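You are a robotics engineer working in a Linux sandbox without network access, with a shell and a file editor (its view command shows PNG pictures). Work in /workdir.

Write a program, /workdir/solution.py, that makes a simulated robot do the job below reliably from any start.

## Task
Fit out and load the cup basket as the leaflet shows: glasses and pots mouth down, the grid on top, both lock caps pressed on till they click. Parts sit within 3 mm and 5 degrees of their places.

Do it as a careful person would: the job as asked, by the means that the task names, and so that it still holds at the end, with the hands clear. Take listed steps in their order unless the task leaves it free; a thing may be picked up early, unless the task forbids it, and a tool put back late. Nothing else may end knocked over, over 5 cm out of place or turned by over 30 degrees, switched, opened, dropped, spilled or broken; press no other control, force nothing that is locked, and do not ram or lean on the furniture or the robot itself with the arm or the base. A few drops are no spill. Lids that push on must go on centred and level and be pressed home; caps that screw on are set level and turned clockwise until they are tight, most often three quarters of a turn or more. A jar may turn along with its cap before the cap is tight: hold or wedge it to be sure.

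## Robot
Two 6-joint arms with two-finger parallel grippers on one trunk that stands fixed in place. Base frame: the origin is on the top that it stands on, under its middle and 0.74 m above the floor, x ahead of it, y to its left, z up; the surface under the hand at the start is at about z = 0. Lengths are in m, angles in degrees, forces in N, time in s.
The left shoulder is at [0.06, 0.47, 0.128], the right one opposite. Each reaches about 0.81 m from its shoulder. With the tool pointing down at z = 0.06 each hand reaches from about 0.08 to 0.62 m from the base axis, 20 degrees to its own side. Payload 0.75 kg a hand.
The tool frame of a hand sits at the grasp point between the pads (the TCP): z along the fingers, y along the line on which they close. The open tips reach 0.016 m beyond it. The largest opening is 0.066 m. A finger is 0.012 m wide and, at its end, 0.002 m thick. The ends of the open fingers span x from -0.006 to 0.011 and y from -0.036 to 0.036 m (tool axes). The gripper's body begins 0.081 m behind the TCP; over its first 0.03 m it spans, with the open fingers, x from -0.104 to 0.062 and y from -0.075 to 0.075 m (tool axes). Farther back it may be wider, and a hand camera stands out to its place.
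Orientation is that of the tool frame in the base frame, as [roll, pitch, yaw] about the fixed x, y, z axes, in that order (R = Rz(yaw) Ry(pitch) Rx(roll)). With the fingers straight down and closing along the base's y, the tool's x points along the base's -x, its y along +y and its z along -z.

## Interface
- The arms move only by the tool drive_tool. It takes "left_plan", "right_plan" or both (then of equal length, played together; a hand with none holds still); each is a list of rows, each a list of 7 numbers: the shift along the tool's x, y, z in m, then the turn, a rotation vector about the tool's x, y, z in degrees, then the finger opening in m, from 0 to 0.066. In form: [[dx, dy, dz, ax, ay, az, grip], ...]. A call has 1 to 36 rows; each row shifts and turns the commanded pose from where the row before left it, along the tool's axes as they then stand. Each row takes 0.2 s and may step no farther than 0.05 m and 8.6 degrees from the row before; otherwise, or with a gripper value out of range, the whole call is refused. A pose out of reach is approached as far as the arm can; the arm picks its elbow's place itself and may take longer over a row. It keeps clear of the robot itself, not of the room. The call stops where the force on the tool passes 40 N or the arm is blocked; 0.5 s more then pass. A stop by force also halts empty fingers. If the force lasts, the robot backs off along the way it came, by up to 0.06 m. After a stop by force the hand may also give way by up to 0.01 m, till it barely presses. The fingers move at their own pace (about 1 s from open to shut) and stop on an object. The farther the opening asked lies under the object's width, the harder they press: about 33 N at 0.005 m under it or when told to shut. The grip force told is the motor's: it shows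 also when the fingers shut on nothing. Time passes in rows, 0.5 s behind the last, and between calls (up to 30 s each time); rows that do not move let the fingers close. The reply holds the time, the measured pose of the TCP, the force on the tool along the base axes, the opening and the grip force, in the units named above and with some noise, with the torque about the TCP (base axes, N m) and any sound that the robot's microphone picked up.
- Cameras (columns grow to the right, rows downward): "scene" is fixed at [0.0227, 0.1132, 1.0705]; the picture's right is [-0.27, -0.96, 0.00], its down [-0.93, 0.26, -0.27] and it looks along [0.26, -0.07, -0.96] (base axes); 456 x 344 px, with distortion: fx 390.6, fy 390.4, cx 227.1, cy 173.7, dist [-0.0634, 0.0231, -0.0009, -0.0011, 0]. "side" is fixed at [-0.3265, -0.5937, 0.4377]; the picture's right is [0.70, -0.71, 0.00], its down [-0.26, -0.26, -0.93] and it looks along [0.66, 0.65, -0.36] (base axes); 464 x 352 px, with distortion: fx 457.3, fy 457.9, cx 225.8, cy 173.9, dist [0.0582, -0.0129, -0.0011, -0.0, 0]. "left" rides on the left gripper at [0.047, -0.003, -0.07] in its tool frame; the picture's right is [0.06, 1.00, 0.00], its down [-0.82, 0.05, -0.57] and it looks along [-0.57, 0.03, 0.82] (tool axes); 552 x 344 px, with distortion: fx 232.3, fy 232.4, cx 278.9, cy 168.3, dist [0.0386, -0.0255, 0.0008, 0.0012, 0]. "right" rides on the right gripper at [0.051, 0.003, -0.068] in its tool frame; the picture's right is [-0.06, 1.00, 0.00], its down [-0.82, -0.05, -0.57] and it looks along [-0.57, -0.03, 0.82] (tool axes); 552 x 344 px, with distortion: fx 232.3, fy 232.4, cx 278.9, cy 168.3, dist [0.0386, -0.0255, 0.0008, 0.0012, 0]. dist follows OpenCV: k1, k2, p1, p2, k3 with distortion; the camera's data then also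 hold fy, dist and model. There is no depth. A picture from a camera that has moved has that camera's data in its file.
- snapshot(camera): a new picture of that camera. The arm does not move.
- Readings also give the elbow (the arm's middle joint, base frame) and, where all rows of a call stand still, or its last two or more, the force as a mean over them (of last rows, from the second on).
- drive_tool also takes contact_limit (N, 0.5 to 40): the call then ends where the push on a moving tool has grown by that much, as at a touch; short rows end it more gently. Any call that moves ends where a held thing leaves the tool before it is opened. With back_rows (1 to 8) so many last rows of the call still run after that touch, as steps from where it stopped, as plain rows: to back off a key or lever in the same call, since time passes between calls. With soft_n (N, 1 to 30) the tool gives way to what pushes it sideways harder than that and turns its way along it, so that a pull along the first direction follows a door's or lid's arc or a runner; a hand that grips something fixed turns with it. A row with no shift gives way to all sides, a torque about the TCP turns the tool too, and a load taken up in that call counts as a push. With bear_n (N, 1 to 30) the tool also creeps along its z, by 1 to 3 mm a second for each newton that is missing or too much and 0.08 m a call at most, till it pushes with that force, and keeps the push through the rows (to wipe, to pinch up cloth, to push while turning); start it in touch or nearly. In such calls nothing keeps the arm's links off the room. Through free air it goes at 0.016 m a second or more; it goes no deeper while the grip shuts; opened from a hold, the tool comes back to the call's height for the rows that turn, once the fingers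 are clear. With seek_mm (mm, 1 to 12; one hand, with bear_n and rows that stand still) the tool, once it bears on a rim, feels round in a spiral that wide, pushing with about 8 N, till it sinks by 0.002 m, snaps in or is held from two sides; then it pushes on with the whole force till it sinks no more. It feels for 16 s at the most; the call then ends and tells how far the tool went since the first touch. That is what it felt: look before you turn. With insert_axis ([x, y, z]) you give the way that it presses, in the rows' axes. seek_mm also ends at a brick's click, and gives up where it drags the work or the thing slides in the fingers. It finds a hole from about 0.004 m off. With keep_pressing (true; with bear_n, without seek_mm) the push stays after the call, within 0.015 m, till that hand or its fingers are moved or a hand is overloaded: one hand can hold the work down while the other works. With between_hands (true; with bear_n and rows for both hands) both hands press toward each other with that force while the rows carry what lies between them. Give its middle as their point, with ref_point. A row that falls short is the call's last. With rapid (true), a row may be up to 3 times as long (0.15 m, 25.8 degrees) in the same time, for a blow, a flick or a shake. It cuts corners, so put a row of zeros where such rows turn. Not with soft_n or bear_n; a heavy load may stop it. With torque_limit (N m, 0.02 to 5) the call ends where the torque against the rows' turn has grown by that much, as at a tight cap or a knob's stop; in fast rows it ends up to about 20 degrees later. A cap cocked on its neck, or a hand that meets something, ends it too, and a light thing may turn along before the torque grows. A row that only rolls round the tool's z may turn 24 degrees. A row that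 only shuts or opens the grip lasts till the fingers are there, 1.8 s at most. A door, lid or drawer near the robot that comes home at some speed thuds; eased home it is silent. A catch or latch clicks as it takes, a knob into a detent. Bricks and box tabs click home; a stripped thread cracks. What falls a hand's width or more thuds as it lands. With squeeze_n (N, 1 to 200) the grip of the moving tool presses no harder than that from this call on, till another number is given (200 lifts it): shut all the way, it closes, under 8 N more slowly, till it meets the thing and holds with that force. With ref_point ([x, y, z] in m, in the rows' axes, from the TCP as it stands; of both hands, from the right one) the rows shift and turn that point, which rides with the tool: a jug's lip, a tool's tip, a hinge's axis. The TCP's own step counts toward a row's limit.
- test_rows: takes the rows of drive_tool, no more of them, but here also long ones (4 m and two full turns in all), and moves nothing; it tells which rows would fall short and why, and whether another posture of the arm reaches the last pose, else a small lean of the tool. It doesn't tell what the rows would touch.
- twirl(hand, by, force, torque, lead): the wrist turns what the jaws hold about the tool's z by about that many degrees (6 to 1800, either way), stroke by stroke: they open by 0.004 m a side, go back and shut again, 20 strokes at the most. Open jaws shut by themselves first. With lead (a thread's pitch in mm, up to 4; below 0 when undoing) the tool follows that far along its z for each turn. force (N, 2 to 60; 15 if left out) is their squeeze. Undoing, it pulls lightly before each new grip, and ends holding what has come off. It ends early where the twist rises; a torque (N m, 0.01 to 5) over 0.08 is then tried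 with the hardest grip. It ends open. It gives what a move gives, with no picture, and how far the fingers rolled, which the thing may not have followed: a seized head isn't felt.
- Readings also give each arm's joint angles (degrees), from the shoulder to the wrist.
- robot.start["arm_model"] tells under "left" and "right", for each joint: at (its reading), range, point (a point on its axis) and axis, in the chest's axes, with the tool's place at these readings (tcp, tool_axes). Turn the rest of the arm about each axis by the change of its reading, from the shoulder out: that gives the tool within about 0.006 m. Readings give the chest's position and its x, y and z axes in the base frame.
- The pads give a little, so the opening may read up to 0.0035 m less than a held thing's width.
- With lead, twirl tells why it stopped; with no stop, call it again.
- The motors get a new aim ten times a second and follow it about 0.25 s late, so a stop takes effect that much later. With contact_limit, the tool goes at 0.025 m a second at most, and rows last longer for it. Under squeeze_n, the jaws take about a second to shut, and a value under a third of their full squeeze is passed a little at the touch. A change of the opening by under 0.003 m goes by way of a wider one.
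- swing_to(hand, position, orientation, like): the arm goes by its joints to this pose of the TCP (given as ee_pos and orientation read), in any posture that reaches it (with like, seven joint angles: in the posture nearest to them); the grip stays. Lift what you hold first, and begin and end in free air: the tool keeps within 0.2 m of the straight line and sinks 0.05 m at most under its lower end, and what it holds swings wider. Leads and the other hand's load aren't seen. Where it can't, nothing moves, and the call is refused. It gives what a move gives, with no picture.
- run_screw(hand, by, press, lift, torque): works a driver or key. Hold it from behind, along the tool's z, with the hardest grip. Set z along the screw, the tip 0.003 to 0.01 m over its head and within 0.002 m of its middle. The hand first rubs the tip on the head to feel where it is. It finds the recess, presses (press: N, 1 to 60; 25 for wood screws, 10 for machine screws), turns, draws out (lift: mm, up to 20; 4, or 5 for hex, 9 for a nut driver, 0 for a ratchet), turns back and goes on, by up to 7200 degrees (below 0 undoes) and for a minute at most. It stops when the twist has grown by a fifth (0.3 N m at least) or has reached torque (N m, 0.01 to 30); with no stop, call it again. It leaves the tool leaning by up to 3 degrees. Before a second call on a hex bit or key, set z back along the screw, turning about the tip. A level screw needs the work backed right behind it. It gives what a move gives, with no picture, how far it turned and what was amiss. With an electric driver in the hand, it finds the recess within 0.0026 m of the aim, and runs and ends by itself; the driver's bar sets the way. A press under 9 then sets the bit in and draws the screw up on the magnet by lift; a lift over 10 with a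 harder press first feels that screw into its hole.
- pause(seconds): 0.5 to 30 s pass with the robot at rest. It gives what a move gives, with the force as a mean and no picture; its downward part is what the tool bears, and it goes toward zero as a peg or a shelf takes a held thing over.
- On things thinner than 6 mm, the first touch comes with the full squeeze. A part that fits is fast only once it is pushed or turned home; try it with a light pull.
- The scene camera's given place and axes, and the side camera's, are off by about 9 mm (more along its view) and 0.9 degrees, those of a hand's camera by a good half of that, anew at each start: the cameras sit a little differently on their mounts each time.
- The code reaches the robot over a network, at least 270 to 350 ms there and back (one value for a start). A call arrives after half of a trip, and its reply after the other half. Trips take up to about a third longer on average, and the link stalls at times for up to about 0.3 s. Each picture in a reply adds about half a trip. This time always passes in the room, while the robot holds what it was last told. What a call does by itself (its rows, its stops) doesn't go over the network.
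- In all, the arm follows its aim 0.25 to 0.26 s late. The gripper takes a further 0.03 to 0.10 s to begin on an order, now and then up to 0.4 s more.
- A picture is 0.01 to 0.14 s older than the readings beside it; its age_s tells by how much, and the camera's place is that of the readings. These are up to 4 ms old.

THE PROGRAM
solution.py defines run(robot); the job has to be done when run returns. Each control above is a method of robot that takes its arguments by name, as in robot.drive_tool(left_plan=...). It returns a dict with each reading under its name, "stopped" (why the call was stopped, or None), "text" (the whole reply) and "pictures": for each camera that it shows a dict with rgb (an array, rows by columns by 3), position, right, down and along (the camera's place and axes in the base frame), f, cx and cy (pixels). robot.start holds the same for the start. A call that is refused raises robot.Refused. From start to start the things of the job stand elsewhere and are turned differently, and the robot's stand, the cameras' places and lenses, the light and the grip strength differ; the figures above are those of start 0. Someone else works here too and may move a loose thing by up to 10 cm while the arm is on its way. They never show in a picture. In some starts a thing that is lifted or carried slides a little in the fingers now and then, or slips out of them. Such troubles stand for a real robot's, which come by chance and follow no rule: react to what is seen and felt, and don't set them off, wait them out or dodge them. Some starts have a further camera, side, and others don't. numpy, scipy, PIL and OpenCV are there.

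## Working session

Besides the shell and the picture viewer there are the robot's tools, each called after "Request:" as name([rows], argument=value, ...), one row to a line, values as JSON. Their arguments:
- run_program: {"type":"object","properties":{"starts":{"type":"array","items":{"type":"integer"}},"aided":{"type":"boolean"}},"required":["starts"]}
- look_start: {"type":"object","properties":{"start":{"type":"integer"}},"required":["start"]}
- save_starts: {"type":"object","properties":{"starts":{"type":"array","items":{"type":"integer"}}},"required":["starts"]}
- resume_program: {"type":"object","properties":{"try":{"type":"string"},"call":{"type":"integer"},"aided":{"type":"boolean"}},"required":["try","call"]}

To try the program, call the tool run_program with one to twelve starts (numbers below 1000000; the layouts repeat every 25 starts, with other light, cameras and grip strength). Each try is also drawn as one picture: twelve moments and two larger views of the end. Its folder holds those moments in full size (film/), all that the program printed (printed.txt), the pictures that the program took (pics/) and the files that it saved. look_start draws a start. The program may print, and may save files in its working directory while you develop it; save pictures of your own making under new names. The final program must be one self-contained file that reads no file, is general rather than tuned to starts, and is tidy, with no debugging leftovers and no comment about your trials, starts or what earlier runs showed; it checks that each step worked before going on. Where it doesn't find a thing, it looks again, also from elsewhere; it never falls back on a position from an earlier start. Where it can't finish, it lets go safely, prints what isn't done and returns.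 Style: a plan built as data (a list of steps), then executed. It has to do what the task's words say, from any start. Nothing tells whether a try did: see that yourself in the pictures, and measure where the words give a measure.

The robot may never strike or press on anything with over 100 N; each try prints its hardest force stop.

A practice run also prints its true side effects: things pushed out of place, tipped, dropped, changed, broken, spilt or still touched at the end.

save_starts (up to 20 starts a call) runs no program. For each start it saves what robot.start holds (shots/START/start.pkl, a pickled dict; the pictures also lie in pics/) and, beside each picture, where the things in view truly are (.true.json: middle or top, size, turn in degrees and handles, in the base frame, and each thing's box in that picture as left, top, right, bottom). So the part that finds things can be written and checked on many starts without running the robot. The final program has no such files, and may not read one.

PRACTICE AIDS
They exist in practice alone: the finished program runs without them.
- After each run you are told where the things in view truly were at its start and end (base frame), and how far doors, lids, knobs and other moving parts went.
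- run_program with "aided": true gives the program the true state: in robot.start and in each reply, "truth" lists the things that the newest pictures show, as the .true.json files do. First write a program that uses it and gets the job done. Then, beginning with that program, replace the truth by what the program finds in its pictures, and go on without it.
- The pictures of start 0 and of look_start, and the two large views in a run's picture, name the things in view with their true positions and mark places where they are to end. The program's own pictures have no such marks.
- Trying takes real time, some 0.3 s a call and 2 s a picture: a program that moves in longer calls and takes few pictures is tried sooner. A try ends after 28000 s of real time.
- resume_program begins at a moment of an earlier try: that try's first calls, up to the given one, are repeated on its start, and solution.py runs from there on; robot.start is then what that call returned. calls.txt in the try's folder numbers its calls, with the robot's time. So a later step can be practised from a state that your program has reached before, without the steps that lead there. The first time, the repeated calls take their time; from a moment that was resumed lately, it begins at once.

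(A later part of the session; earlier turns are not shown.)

View /tmp/mont2.png

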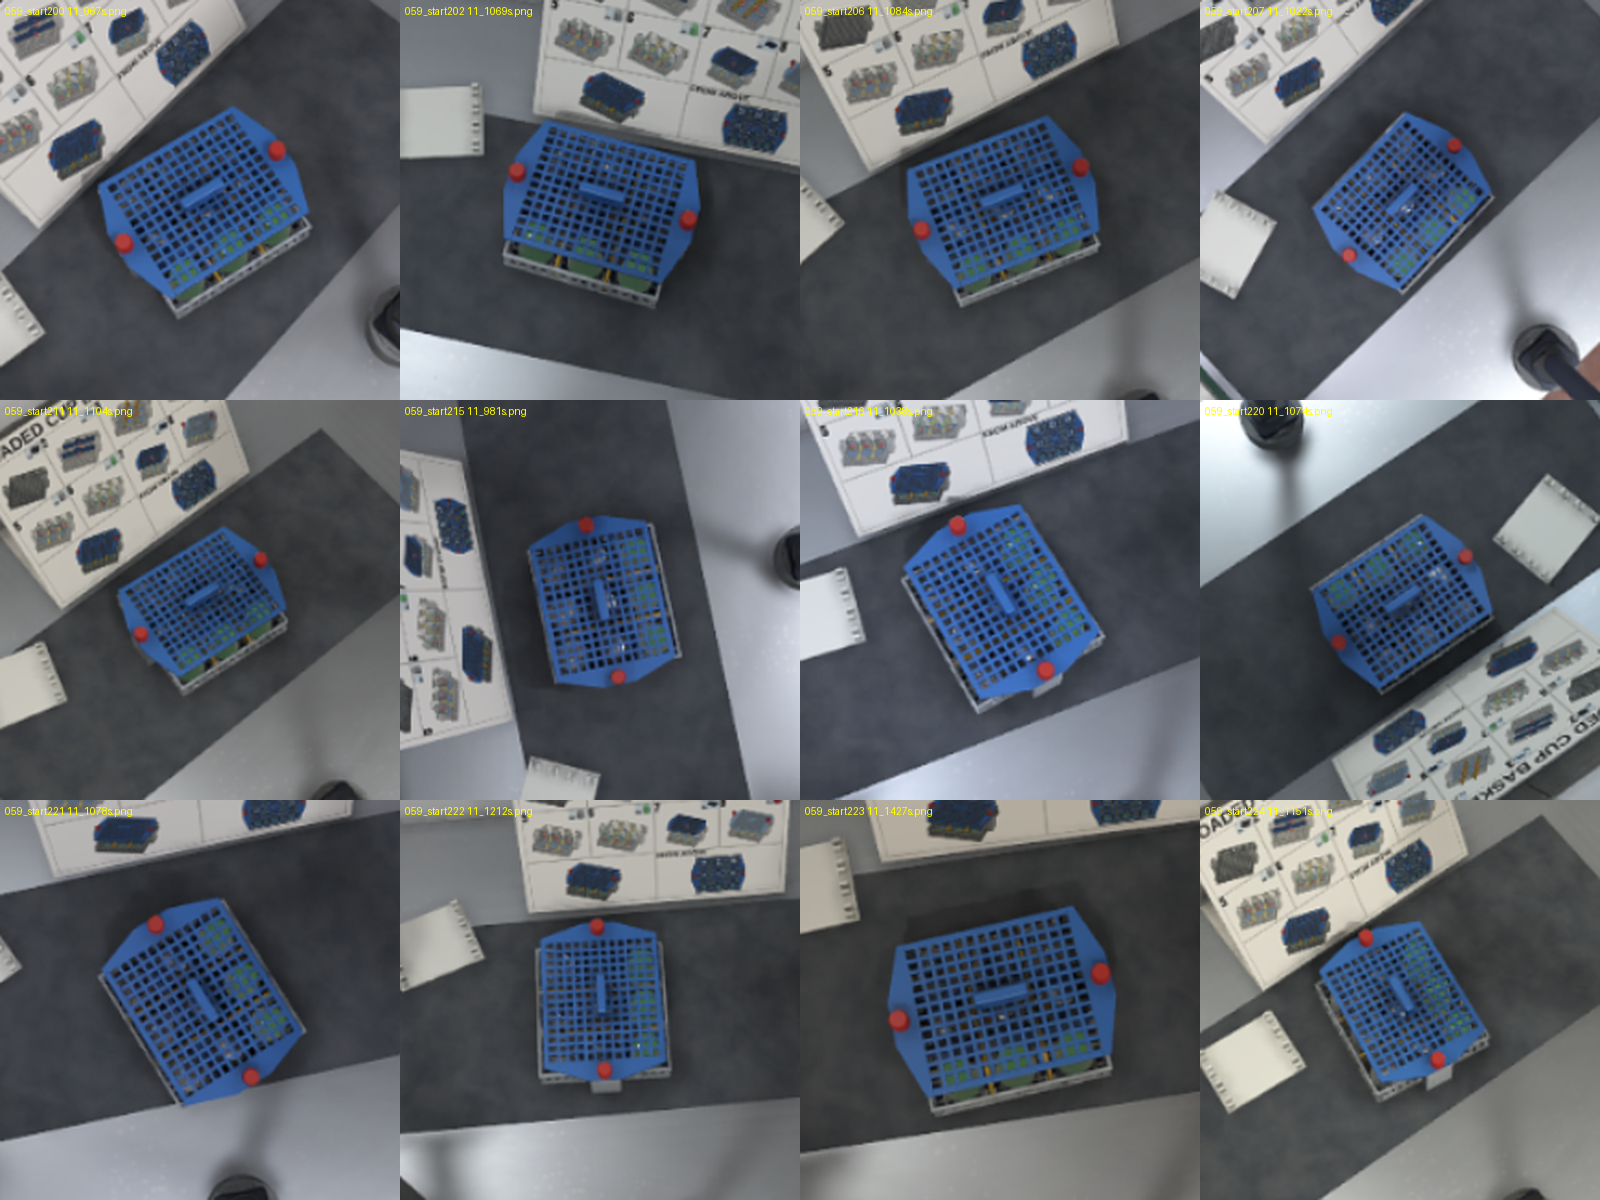

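Request:
run_program(starts=[201,203,204,205,208,209,210,212,213,214,217,218])

```text
start 201: the program ran to its end; ended at 280 s after 161 calls; force stops 0; side effects: none; picture: runs/060_start201/film.png
truly, at the start (base frame, m): 
truly, at the end (base frame, m): 
Trouble: the cross divider or its place is out of reach.
Trouble: the cross divider or its place is out of reach.
Trouble: the cross divider or its place is out of reach.
Trouble: the cross divider or its place is out of reach.
Trouble: the cross divider or its place is out of reach.
Trouble: the cross divider or its place is out of reach.
Trouble: the cross divider or its place is out of reach.
Trouble: the cross divider or its place is out of reach.
Trouble: the cross divider or its place is out of reach.
Trouble: the cross divider or its place is out of reach.
Trouble: the cross divider or its place is out of reach.
Trouble: the cross divider or its place is out of reach.
Not done: the cross divider at x = 34, y = 0 mm in the basket.
Not done: the cross divider at x = -34, y = 0 mm in the basket.
Not done: the cream pot at x = -68, y = 64 mm in the basket.
Not done: the cream pot at x = 0, y = 64 mm in the basket.
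Not done: the cream pot at x = 68, y = 64 mm in the basket.
Not done: the sauce pot at x = -68, y = 0 mm in the basket.
Not done: the sauce pot at x = 0, y = 0 mm in the basket.
Not done: the sauce pot at x = 68, y = 0 mm in the basket.
Not done: the shot glass at x = -68, y = -64 mm in the basket.
Not done: the shot glass at x = 0, y = -64 mm in the basket.
Not done: the shot glass at x = 68, y = -64 mm in the basket.
Not done: the grid at x = 0, y = 0 mm in the basket.
Not done: the lock cap at x = -113, y = 0 mm in the basket.
Not done: the lock cap at x = 113, y = 0 mm in the basket.

start 203: the program ran to its end; ended at 1133 s after 627 calls; force stops 0; side effects: none; picture: runs/060_start203/film.png
truly, at the start (base frame, m): 
truly, at the end (base frame, m): cup basket middle [0.349, 0.05, 0.048], turned 7.0 degrees; long divider middle [0.345, 0.082, 0.03], turned 8.0 degrees; cross divider middle [0.383, 0.054, 0.03], turned -82.0 degrees; long divider middle [0.354, 0.018, 0.03], turned 8.0 degrees; cross divider middle [0.316, 0.045, 0.03], turned -82.0 degrees; shot glass middle [0.425, -0.004, 0.038], turned 72.0 degrees; shot glass middle [0.29, -0.022, 0.038], turned -177.0 degrees; shot glass middle [0.357, -0.013, 0.038], turned 149.0 degrees; sauce pot middle [0.282, 0.042, 0.035], turned 55.0 degrees; sauce pot middle [0.349, 0.051, 0.035], turned 91.0 degrees; sauce pot middle [0.416, 0.059, 0.035], turned 90.0 degrees; cream pot middle [0.341, 0.114, 0.036], turned 158.0 degrees; cream pot middle [0.274, 0.105, 0.036], turned 135.0 degrees; cream pot middle [0.409, 0.122, 0.036], turned 53.0 degrees; cover grid middle [0.35, 0.049, 0.091], turned 7.0 degrees; lock cap middle [0.461, 0.065, 0.091], turned 110.0 degrees
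Trouble: a cross divider does not sit right.

start 204: the program ran to its end; ended at 1034 s after 615 calls; force stops 0; side effects: none; picture: runs/060_start204/film.png
truly, at the start (base frame, m): 
truly, at the end (base frame, m): cup basket middle [0.371, 0.06, 0.048], turned -78.0 degrees; long divider middle [0.402, 0.067, 0.03], turned -78.0 degrees; cross divider middle [0.378, 0.027, 0.03], turned 12.0 degrees; long divider middle [0.339, 0.054, 0.03], turned -79.0 degrees; cross divider middle [0.364, 0.093, 0.03], turned -168.0 degrees; shot glass middle [0.295, 0.114, 0.038], turned 154.0 degrees; shot glass middle [0.308, 0.048, 0.038], turned 93.0 degrees; shot glass middle [0.322, -0.02, 0.038], turned 36.0 degrees; sauce pot middle [0.384, -0.006, 0.035], turned 153.0 degrees; sauce pot middle [0.371, 0.061, 0.035], turned 83.0 degrees; sauce pot middle [0.357, 0.127, 0.035], turned 140.0 degrees; cream pot middle [0.433, 0.074, 0.036], turned 98.0 degrees; cream pot middle [0.42, 0.14, 0.036], turned 19.0 degrees; cream pot middle [0.447, 0.008, 0.036], turned 93.0 degrees; cover grid middle [0.371, 0.061, 0.091], turned -78.0 degrees; lock cap middle [0.348, 0.171, 0.091], turned -46.0 degrees
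Trouble: a sauce pot does not sit right.

start 205: the program ran to its end; ended at 977 s after 583 calls; force stops 0; side effects: none; picture: runs/060_start205/film.png
truly, at the start (base frame, m): 
truly, at the end (base frame, m): cup basket middle [0.299, 0.021, 0.048], turned -92.0 degrees; long divider middle [0.331, 0.02, 0.03], turned 88.0 degrees; cross divider middle [0.298, -0.013, 0.03], turned 178.0 degrees; long divider middle [0.267, 0.023, 0.03], turned 88.0 degrees; cross divider middle [0.301, 0.055, 0.03], turned 178.0 degrees; shot glass middle [0.235, 0.025, 0.038], turned 25.0 degrees; shot glass middle [0.239, 0.092, 0.038], turned 98.0 degrees; shot glass middle [0.234, -0.044, 0.038], turned 177.0 degrees; sauce pot middle [0.303, 0.089, 0.035], turned 61.0 degrees; sauce pot middle [0.297, -0.048, 0.035], turned -128.0 degrees; sauce pot middle [0.299, 0.022, 0.035], turned 97.0 degrees; cream pot middle [0.364, 0.02, 0.036], turned 91.0 degrees; cream pot middle [0.367, 0.086, 0.036], turned 83.0 degrees; cream pot middle [0.361, -0.05, 0.036], turned 125.0 degrees; cover grid middle [0.299, 0.021, 0.091], turned 87.0 degrees; lock cap middle [0.294, -0.092, 0.091], turned 20.0 degrees

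start 208: the program ran to its end; ended at 998 s after 584 calls; force stops 0; side effects: none; picture: runs/060_start208/film.png
truly, at the start (base frame, m): 
truly, at the end (base frame, m): cup basket middle [0.363, 0.024, 0.048], turned 102.0 degrees; long divider middle [0.395, 0.032, 0.03], turned -78.0 degrees; cross divider middle [0.371, -0.009, 0.03], turned 12.0 degrees; long divider middle [0.333, 0.019, 0.03], turned -78.0 degrees; cross divider middle [0.357, 0.058, 0.03], turned 12.0 degrees; shot glass middle [0.315, -0.056, 0.038], turned -10.0 degrees; shot glass middle [0.287, 0.078, 0.038], turned 125.0 degrees; shot glass middle [0.301, 0.012, 0.038], turned 148.0 degrees; sauce pot middle [0.35, 0.091, 0.035], turned 123.0 degrees; sauce pot middle [0.378, -0.042, 0.035], turned 84.0 degrees; sauce pot middle [0.363, 0.025, 0.035], turned 130.0 degrees; cream pot middle [0.412, 0.104, 0.036], turned 115.0 degrees; cream pot middle [0.426, 0.039, 0.036], turned 44.0 degrees; cream pot middle [0.441, -0.028, 0.036], turned 157.0 degrees; cover grid middle [0.363, 0.024, 0.091], turned 102.0 degrees; lock cap middle [0.387, -0.086, 0.091], turned -78.0 degrees

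start 209: the program ran to its end; ended at 999 s after 602 calls; force stops 0; side effects: none; picture: runs/060_start209/film.png
truly, at the start (base frame, m): 
truly, at the end (base frame, m): cup basket middle [0.364, 0.041, 0.048], turned -97.0 degrees; long divider middle [0.396, 0.037, 0.03], turned -97.0 degrees; cross divider middle [0.36, 0.007, 0.03], turned -7.0 degrees; long divider middle [0.333, 0.045, 0.03], turned -97.0 degrees; cross divider middle [0.368, 0.074, 0.03], turned -7.0 degrees; shot glass middle [0.309, 0.116, 0.038], turned 3.0 degrees; shot glass middle [0.3, 0.05, 0.038], turned 97.0 degrees; shot glass middle [0.292, -0.018, 0.038], turned 117.0 degrees; sauce pot middle [0.365, 0.041, 0.035], turned 108.0 degrees; sauce pot middle [0.372, 0.108, 0.035], turned 165.0 degrees; sauce pot middle [0.355, -0.026, 0.035], turned 82.0 degrees; cream pot middle [0.436, 0.101, 0.036], turned -145.0 degrees; cream pot middle [0.428, 0.033, 0.036], turned 78.0 degrees; cream pot middle [0.42, -0.034, 0.036], turned 23.0 degrees; cover grid middle [0.365, 0.041, 0.091], turned -97.0 degrees; lock cap middle [0.378, 0.153, 0.091], turned -53.0 degrees

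start 210: the program ran to its end; ended at 979 s after 617 calls; force stops 0; side effects: none; picture: runs/060_start210/film.png
truly, at the start (base frame, m): cup basket middle [0.384, 0.018, 0.048], turned 93.0 degrees; long divider middle [0.462, 0.312, 0.03], turned -105.0 degrees; cross divider middle [0.52, 0.296, 0.03], turned -105.0 degrees; long divider middle [0.491, 0.304, 0.03], turned -105.0 degrees; cross divider middle [0.549, 0.288, 0.03], turned -105.0 degrees; shot glass middle [0.229, -0.075, 0.033], turned 57.0 degrees; shot glass middle [0.38, -0.351, 0.033], turned 88.0 degrees; shot glass middle [0.478, -0.257, 0.033], turned 90.0 degrees; sauce pot middle [0.244, -0.225, 0.03], turned 68.0 degrees; sauce pot middle [0.395, -0.191, 0.03], turned 85.0 degrees; sauce pot middle [0.488, -0.343, 0.03], turned 57.0 degrees; cream pot middle [0.266, -0.368, 0.031], turned 63.0 degrees; cream pot middle [0.367, -0.271, 0.031], turned 99.0 degrees; cream pot middle [0.468, -0.164, 0.031], turned 116.0 degrees; cover grid middle [0.257, 0.328, 0.017], turned -3.0 degrees; lock cap middle [0.232, -0.294, 0.011], turned -75.0 degrees
truly, at the end (base frame, m): cup basket middle [0.384, 0.018, 0.048], turned 93.0 degrees; long divider middle [0.415, 0.02, 0.03], turned -87.0 degrees; cross divider middle [0.385, -0.016, 0.03], turned 3.0 degrees; long divider middle [0.352, 0.016, 0.03], turned -87.0 degrees; cross divider middle [0.382, 0.051, 0.03], turned 3.0 degrees; shot glass middle [0.324, -0.054, 0.038], turned 1.0 degrees; shot glass middle [0.316, 0.083, 0.038], turned 122.0 degrees; shot glass middle [0.32, 0.015, 0.038], turned 79.0 degrees; sauce pot middle [0.379, 0.086, 0.035], turned 68.0 degrees; sauce pot middle [0.385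, 0.019, 0.035], turned 74.0 degrees; sauce pot middle [0.385, -0.049, 0.035], turned 58.0 degrees; cream pot middle [0.443, 0.091, 0.036], turned 157.0 degrees; cream pot middle [0.448, 0.021, 0.036], turned 43.0 degrees; cream pot middle [0.452, -0.045, 0.036], turned 164.0 degrees; cover grid middle [0.383, 0.019, 0.091], turned -87.0 degrees; lock cap middle [0.39, -0.095, 0.091], turned -27.0 degrees

start 212: the program ran to its end; ended at 1028 s after 612 calls; force stops 0; side effects: none; picture: runs/060_start212/film.png
truly, at the start (base frame, m): 
truly, at the end (base frame, m): cup basket middle [0.359, -0.016, 0.048], turned -92.0 degrees; long divider middle [0.391, -0.017, 0.03], turned -92.0 degrees; cross divider middle [0.358, -0.05, 0.03], turned -2.0 degrees; long divider middle [0.327, -0.015, 0.03], turned -92.0 degrees; cross divider middle [0.36, 0.017, 0.03], turned -2.0 degrees; shot glass middle [0.295, -0.013, 0.038], turned 54.0 degrees; shot glass middle [0.298, 0.056, 0.038], turned 113.0 degrees; shot glass middle [0.292, -0.081, 0.038], turned -158.0 degrees; sauce pot middle [0.361, 0.052, 0.035], turned 133.0 degrees; sauce pot middle [0.359, -0.015, 0.035], turned 113.0 degrees; sauce pot middle [0.356, -0.083, 0.035], turned -67.0 degrees; cream pot middle [0.42, -0.086, 0.036], turned 37.0 degrees; cream pot middle [0.426, 0.05, 0.036], turned 105.0 degrees; cream pot middle [0.423, -0.018, 0.036], turned 64.0 degrees; cover grid middle [0.36, -0.017, 0.091], turned -92.0 degrees; lock cap middle [0.354, -0.129, 0.091], turned 180.0 degrees

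start 213: the program ran to its end; ended at 1289 s after 807 calls; force stops 0; side effects: none; picture: runs/060_start213/film.png
truly, at the start (base frame, m): 
truly, at the end (base frame, m): cup basket middle [0.328, 0.032, 0.048], turned 17.0 degrees; long divider middle [0.319, 0.063, 0.03], turned 17.0 degrees; cross divider middle [0.361, 0.042, 0.03], turned -73.0 degrees; long divider middle [0.338, 0.002, 0.03], turned 17.0 degrees; cross divider middle [0.296, 0.022, 0.03], turned -73.0 degrees; shot glass middle [0.345, -0.03, 0.038], turned 118.0 degrees; shot glass middle [0.281, -0.049, 0.038], turned 156.0 degrees; shot glass middle [0.412, -0.01, 0.038], turned 154.0 degrees; sauce pot middle [0.328, 0.032, 0.035], turned 105.0 degrees; sauce pot middle [0.261, 0.012, 0.035], turned 56.0 degrees; sauce pot middle [0.394, 0.053, 0.035], turned 82.0 degrees; cream pot middle [0.244, 0.074, 0.036], turned 179.0 degrees; cream pot middle [0.309, 0.094, 0.036], turned 173.0 degrees; cream pot middle [0.374, 0.115, 0.036], turned 123.0 degrees; cover grid middle [0.329, 0.032, 0.091], turned 17.0 degrees; lock cap middle [0.22, 0.0, 0.091], turned -121.0 degrees
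Trouble: a cross divider does not sit right.
Trouble: a sauce pot does not sit right.

start 214: the program ran to its end; ended at 1492 s after 803 calls; force stops 0; side effects: none; picture: runs/060_start214/film.png
truly, at the start (base frame, m): 
truly, at the end (base frame, m): cup basket middle [0.314, -0.013, 0.048], turned -84.0 degrees; long divider middle [0.346, -0.01, 0.03], turned -84.0 degrees; cross divider middle [0.318, -0.047, 0.03], turned 6.0 degrees; long divider middle [0.282, -0.017, 0.03], turned -84.0 degrees; cross divider middle [0.311, 0.02, 0.03], turned 6.0 degrees; shot glass middle [0.251, -0.019, 0.038], turned 27.0 degrees; shot glass middle [0.244, 0.049, 0.038], turned 115.0 degrees; shot glass middle [0.258, -0.087, 0.038], turned 15.0 degrees; sauce pot middle [0.308, 0.055, 0.035], turned 86.0 degrees; sauce pot middle [0.321, -0.081, 0.035], turned 109.0 degrees; sauce pot middle [0.315, -0.013, 0.035], turned 94.0 degrees; cream pot middle [0.378, -0.007, 0.036], turned 93.0 degrees; cream pot middle [0.371, 0.061, 0.036], turned 66.0 degrees; cream pot middle [0.384, -0.073, 0.036], turned 51.0 degrees; cover grid middle [0.313, -0.012, 0.091], turned -84.0 degrees; lock cap middle [0.325, -0.126, 0.091], turned -3.0 degrees
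Trouble: the right arm stopped: stopped in row 2 (right hand): the held thing left the tool; the commanded pose is now the measured one.
Trouble: the right arm has no free way.
Trouble: the right arm stopped: stopped in row 9 (right hand): the held thing left the tool; the commanded pose is now the measured one.

start 217: the program ran to its end; ended at 972 s after 585 calls; force stops 0; side effects: none; picture: runs/060_start217/film.png
truly, at the start (base frame, m): 
truly, at the end (base frame, m): cup basket middle [0.362, 0.036, 0.048], turned -88.0 degrees; long divider middle [0.394, 0.037, 0.03], turned -88.0 degrees; cross divider middle [0.364, 0.001, 0.03], turned 2.0 degrees; long divider middle [0.33, 0.035, 0.03], turned -88.0 degrees; cross divider middle [0.361, 0.069, 0.03], turned 2.0 degrees; shot glass middle [0.3, -0.034, 0.038], turned -158.0 degrees; shot glass middle [0.298, 0.033, 0.038], turned 95.0 degrees; shot glass middle [0.295, 0.102, 0.038], turned 112.0 degrees; sauce pot middle [0.362, 0.037, 0.035], turned 99.0 degrees; sauce pot middle [0.365, -0.032, 0.035], turned 53.0 degrees; sauce pot middle [0.36, 0.103, 0.035], turned 119.0 degrees; cream pot middle [0.424, 0.106, 0.036], turned 13.0 degrees; cream pot middle [0.427, 0.038, 0.036], turned 60.0 degrees; cream pot middle [0.429, -0.03, 0.036], turned 105.0 degrees; cover grid middle [0.363, 0.035, 0.091], turned -88.0 degrees; lock cap middle [0.366, -0.077, 0.091], turned 175.0 degrees

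start 218: the program ran to its end; ended at 971 s after 587 calls; force stops 0; side effects: none; picture: runs/060_start218/film.png
truly, at the start (base frame, m): 
truly, at the end (base frame, m): cup basket middle [0.308, -0.005, 0.048], turned -90.0 degrees; long divider middle [0.34, -0.006, 0.03], turned -90.0 degrees; cross divider middle [0.309, -0.04, 0.03], turned 0.0 degrees; long divider middle [0.276, -0.006, 0.03], turned -90.0 degrees; cross divider middle [0.309, 0.028, 0.03], turned 0.0 degrees; shot glass middle [0.244, -0.006, 0.038], turned 53.0 degrees; shot glass middle [0.244, 0.065, 0.038], turned 96.0 degrees; shot glass middle [0.243, -0.073, 0.038], turned 127.0 degrees; sauce pot middle [0.309, 0.063, 0.035], turned 99.0 degrees; sauce pot middle [0.308, -0.072, 0.035], turned 60.0 degrees; sauce pot middle [0.308, -0.005, 0.035], turned 81.0 degrees; cream pot middle [0.373, -0.072, 0.036], turned 111.0 degrees; cream pot middle [0.372, 0.062, 0.036], turned 57.0 degrees; cream pot middle [0.372, -0.005, 0.036], turned 131.0 degrees; cover grid middle [0.309, -0.006, 0.091], turned -90.0 degrees; lock cap middle [0.308, -0.118, 0.091], turned -16.0 degrees
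```

```bash
cd /workdir && cat <<'EOF' | python3 dev/score.py
203 349 50 7|425 -4 290 -22 357 -13|282 42 349 51 416 59|341 114 274 105 409 122
204 371 60 -78|295 114 308 48 322 -20|384 -6 371 61 357 127|433 74 420 140 447 8
205 299 21 -92|235 25 239 92 234 -44|303 89 297 -48 299 22|364 20 367 86 361 -50
208 363 24 102|315 -56 287 78 301 12|350 91 378 -42 363 25|412 104 426 39 441 -28
209 364 41 -97|309 116 300 50 292 -18|365 41 372 108 355 -26|436 101 428 33 420 -34
210 384 18 93|324 -54 316 83 320 15|379 86 385 19 385 -49|443 91 448 21 452 -45
212 359 -16 -92|295 -13 298 56 292 -81|361 52 359 -15 356 -83|420 -86 426 50 423 -18
213 328 32 17|345 -30 281 -49 412 -10|328 32 261 12 394 53|244 74 309 94 374 115
214 314 -13 -84|251 -19 244 49 258 -87|308 55 321 -81 315 -13|378 -7 371 61 384 -73
217 362 36 -88|300 -34 298 33 295 102|362 37 365 -32 360 103|424 106 427 38 429 -30
218 308 -5 -90|244 -6 244 65 243 -73|309 63 308 -72 308 -5|373 -72 372 62 372 -5
EOF
cat runs/060_start201/calls.txt | awk '{printf "%s:%s:%s ", $1,$2,$4}'; echo; ls runs/060_start201/pics | tr '\n' ' '; grep -n "out of reach" src/*.py
```

```text
203 max 1.4 [1.4 0.7 0.6] [0.6 1.  0.9] [0.5 0.4 0.4]
204 max 1.4 [1.1 1.4 0.6] [1.2 1.  0.5] [0.9 0.6 1.4]
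205 max 1.8 [1.8 1.8 1.5] [1.6 1.1 1. ] [1.6 1.8 0.9]
208 max 1.7 [0.5 1.1 1.4] [1.2 1.  1. ] [0.6 1.7 1.7]
209 max 1.3 [0.4 1.3 0.7] [1.  0.6 0.9] [0.4 0.5 0.8]
210 max 2.7 [0.8 0.7 0.4] [1.4 1.4 2.7] [2.2 0.4 1.6]
212 max 1.9 [0.8 1.9 1. ] [0.4 1.  1.1] [0.6 0.7 0.2]
213 max 2.0 [1.9 0.7 0.7] [0.  2.  1.5] [0.7 0.8 1.9]
214 max 1.3 [0.9 1.3 0.6] [1.2 0.4 1. ] [0.8 0.6 1.2]
217 max 1.1 [0.5 0.8 0.7] [1.  0.6 1. ] [0.5 1.1 0.7]
218 max 2.0 [1. 2. 1.] [1. 1. 0.] [1.4 1.  0. ]
1:0.9:swing_to 2:4.5:drive_tool 3:5.5:swing_to 4:8.3:drive_tool 5:8.7:snapshot 6:9.1:snapshot 7:9.7:snapshot 8:14.3:drive_tool 9:14.6:snapshot 10:25.9:drive_tool 11:26.2:snapshot 12:28.2:drive_tool 13:28.5:snapshot 14:30.5:drive_tool 15:30.8:snapshot 16:32.9:drive_tool 17:33.2:snapshot 18:35.3:drive_tool 19:35.6:snapshot 20:37.6:drive_tool 21:38.0:snapshot 22:39.8:drive_tool 23:40.1:snapshot 24:43.3:drive_tool 25:43.6:snapshot 26:54.7:drive_tool 27:55.0:snapshot 28:57.3:drive_tool 29:57.6:snapshot 30:59.6:drive_tool 31:59.9:snapshot 32:62.3:drive_tool 33:62.6:snapshot 34:64.7:drive_tool 35:65.0:snapshot 36:67.4:drive_tool 37:67.8:snapshot 38:69.6:drive_tool 39:69.9:snapshot 40:70.4:snapshot 41:74.5:snapshot 42:78.3:drive_tool 43:81.3:drive_tool 44:81.6:snapshot 45:85.7:drive_tool 46:86.0:snapshot 47:91.9:drive_tool 48:92.2:snapshot 49:97.9:drive_tool 50:98.2:snapshot 51:102.1:drive_tool 52:102.5:snapshot 53:105.0:drive_tool 54:105.3:snapshot 55:107.5:drive_tool 56:107.8:snapshot 57:111.1:drive_tool 58:111.4:snapshot 59:114.1:drive_tool 60:114.4:snapshot 61:119.2:drive_tool 62:119.5:snapshot 63:124.7:drive_tool 64:125.0:snapshot 65:127.8:drive_tool 66:128.1:snapshot 67:134.4:drive_tool 68:136.2:drive_tool 69:136.5:snapshot 70:140.7:drive_tool 71:141.0:snapshot 72:143.7:drive_tool 73:144.0:snapshot 74:145.2:drive_tool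 75:146.2:drive_tool 76:148.4:drive_tool 77:149.4:drive_tool 78:151.2:drive_tool 79:153.4:drive_tool 80:157.9:drive_tool 81:158.2:snapshot 82:158.6:snapshot 83:160.2:drive_tool 84:161.4:drive_tool 85:162.4:drive_tool 86:163.5:drive_tool 87:164.5:drive_tool 88:164.8:snapshot 89:165.3:snapshot 90:169.9:drive_tool 91:170.2:snapshot 92:170.6:snapshot 93:173.8:drive_tool 94:175.4:drive_tool 95:177.7:drive_tool 96:179.8:drive_tool 97:180.1:snapshot 98:180.5:snapshot 99:186.0:drive_tool 100:187.2:drive_tool 101:189.4:drive_tool 102:189.7:snapshot 103:193.9:drive_tool 104:194.2:snapshot 105:197.0:drive_tool 106:197.3:snapshot 107:198.5:drive_tool 108:200.7:drive_tool 109:201.7:drive_tool 110:202.7:drive_tool 111:203.7:drive_tool 112:205.5:drive_tool 113:207.7:drive_tool 114:212.2:drive_tool 115:212.5:snapshot 116:212.9:snapshot 117:214.7:drive_tool 118:215.7:drive_tool 119:216.9:drive_tool 120:218.1:drive_tool 121:219.1:drive_tool 122:220.1:drive_tool 123:221.1:drive_tool 124:221.4:snapshot 125:221.8:snapshot 126:226.5:drive_tool 127:226.8:snapshot 128:227.2:snapshot 129:230.4:drive_tool 130:232.0:drive_tool 131:234.2:drive_tool 132:236.3:drive_tool 133:236.6:snapshot 134:237.1:snapshot 135:240.6:drive_tool 136:244.0:drive_tool 137:246.2:drive_tool 138:246.5:snapshot 139:248.9:drive_tool 140:249.2:snapshot 141:251.6:drive_tool 142:251.9:snapshot 143:254.2:drive_tool 144:254.5:snapshot 145:256.8:drive_tool 146:257.1:snapshot 147:259.4:drive_tool 148:259.7:snapshot 149:261.9:drive_tool 150:262.2:snapshot 151:264.5:drive_tool 152:264.8:snapshot 153:267.1:drive_tool 154:267.4:snapshot 155:269.7:drive_tool 156:270.0:snapshot 157:272.3:drive_tool 158:272.6:snapshot 159:274.9:drive_tool 160:275.3:snapshot 161:279.5:drive_tool 
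000_left.json 000_left.png 000_right.json 000_right.png 000_scene.json 000_scene.png 000_side.json 000_side.png 006_scene.json 006_scene.png 007_left.json 007_left.png 008_right.json 008_right.png 011_left.json 011_left.png 014_left.json 014_left.png 016_left.json 016_left.png 018_left.json 018_left.png 021_left.json 021_left.png 023_left.json 023_left.png 025_left.json 025_left.png 028_left.json 028_left.png 031_right.json 031_right.png 034_right.json 034_right.png 036_right.json 036_right.png 038_right.json 038_right.png 041_right.json 041_right.png 043_right.json 043_right.png 046_right.json 046_right.png 048_right.json 048_right.png 049_left.json 049_left.png 051_right.json 051_right.png 055_scene.json 055_scene.png 057_left.json 057_left.png 060_left.json 060_left.png 063_right.json 063_right.png 065_right.json 065_right.png 068_right.json 068_right.png 070_right.json 070_right.png 073_right.json 073_right.png 075_left.json 075_left.png 078_left.json 078_left.png 080_left.json 080_left.png 083_left.json 083_left.png 087_left.json 087_left.png 089_left.json 089_left.png 092_left.json 092_left.png 101_left.json 101_left.png 102_right.json 102_right.png 109_left.json 109_left.png 110_right.json 110_right.png 112_left.json 112_left.png 113_right.json 113_right.png 119_left.json 119_left.png 120_right.json 120_right.png 125_left.json 125_left.png 127_left.json 127_left.png 130_left.json 130_left.png 140_left.json 140_left.png 141_right.json 141_right.png 150_left.json 150_left.png 151_right.json 151_right.png 153_left.json 153_left.png 154_right.json 154_right.png 160_left.json 160_left.png 161_right.json 161_right.png 166_left.json 166_left.png 168_left.json 168_left.png 170_left.json 170_left.png 172_left.json 172_left.png 174_left.json 174_left.png 177_left.json 177_left.png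 179_left.json 179_left.png 181_left.json 181_left.png 183_left.json 183_left.png 185_left.json 185_left.png 187_left.json 187_left.png 190_left.json 190_left.png src/d_arm.py:137:                problem = reply['stopped'] or ('out of reach' in reply['text'] and 'a pose was out of reach')
src/g_job.py:296:                    raise Trouble(f'the place of the {shape.name} is out of reach')
src/g_job.py:420:            raise Trouble(f'the {step.shape.name} or its place is out of reach')
```

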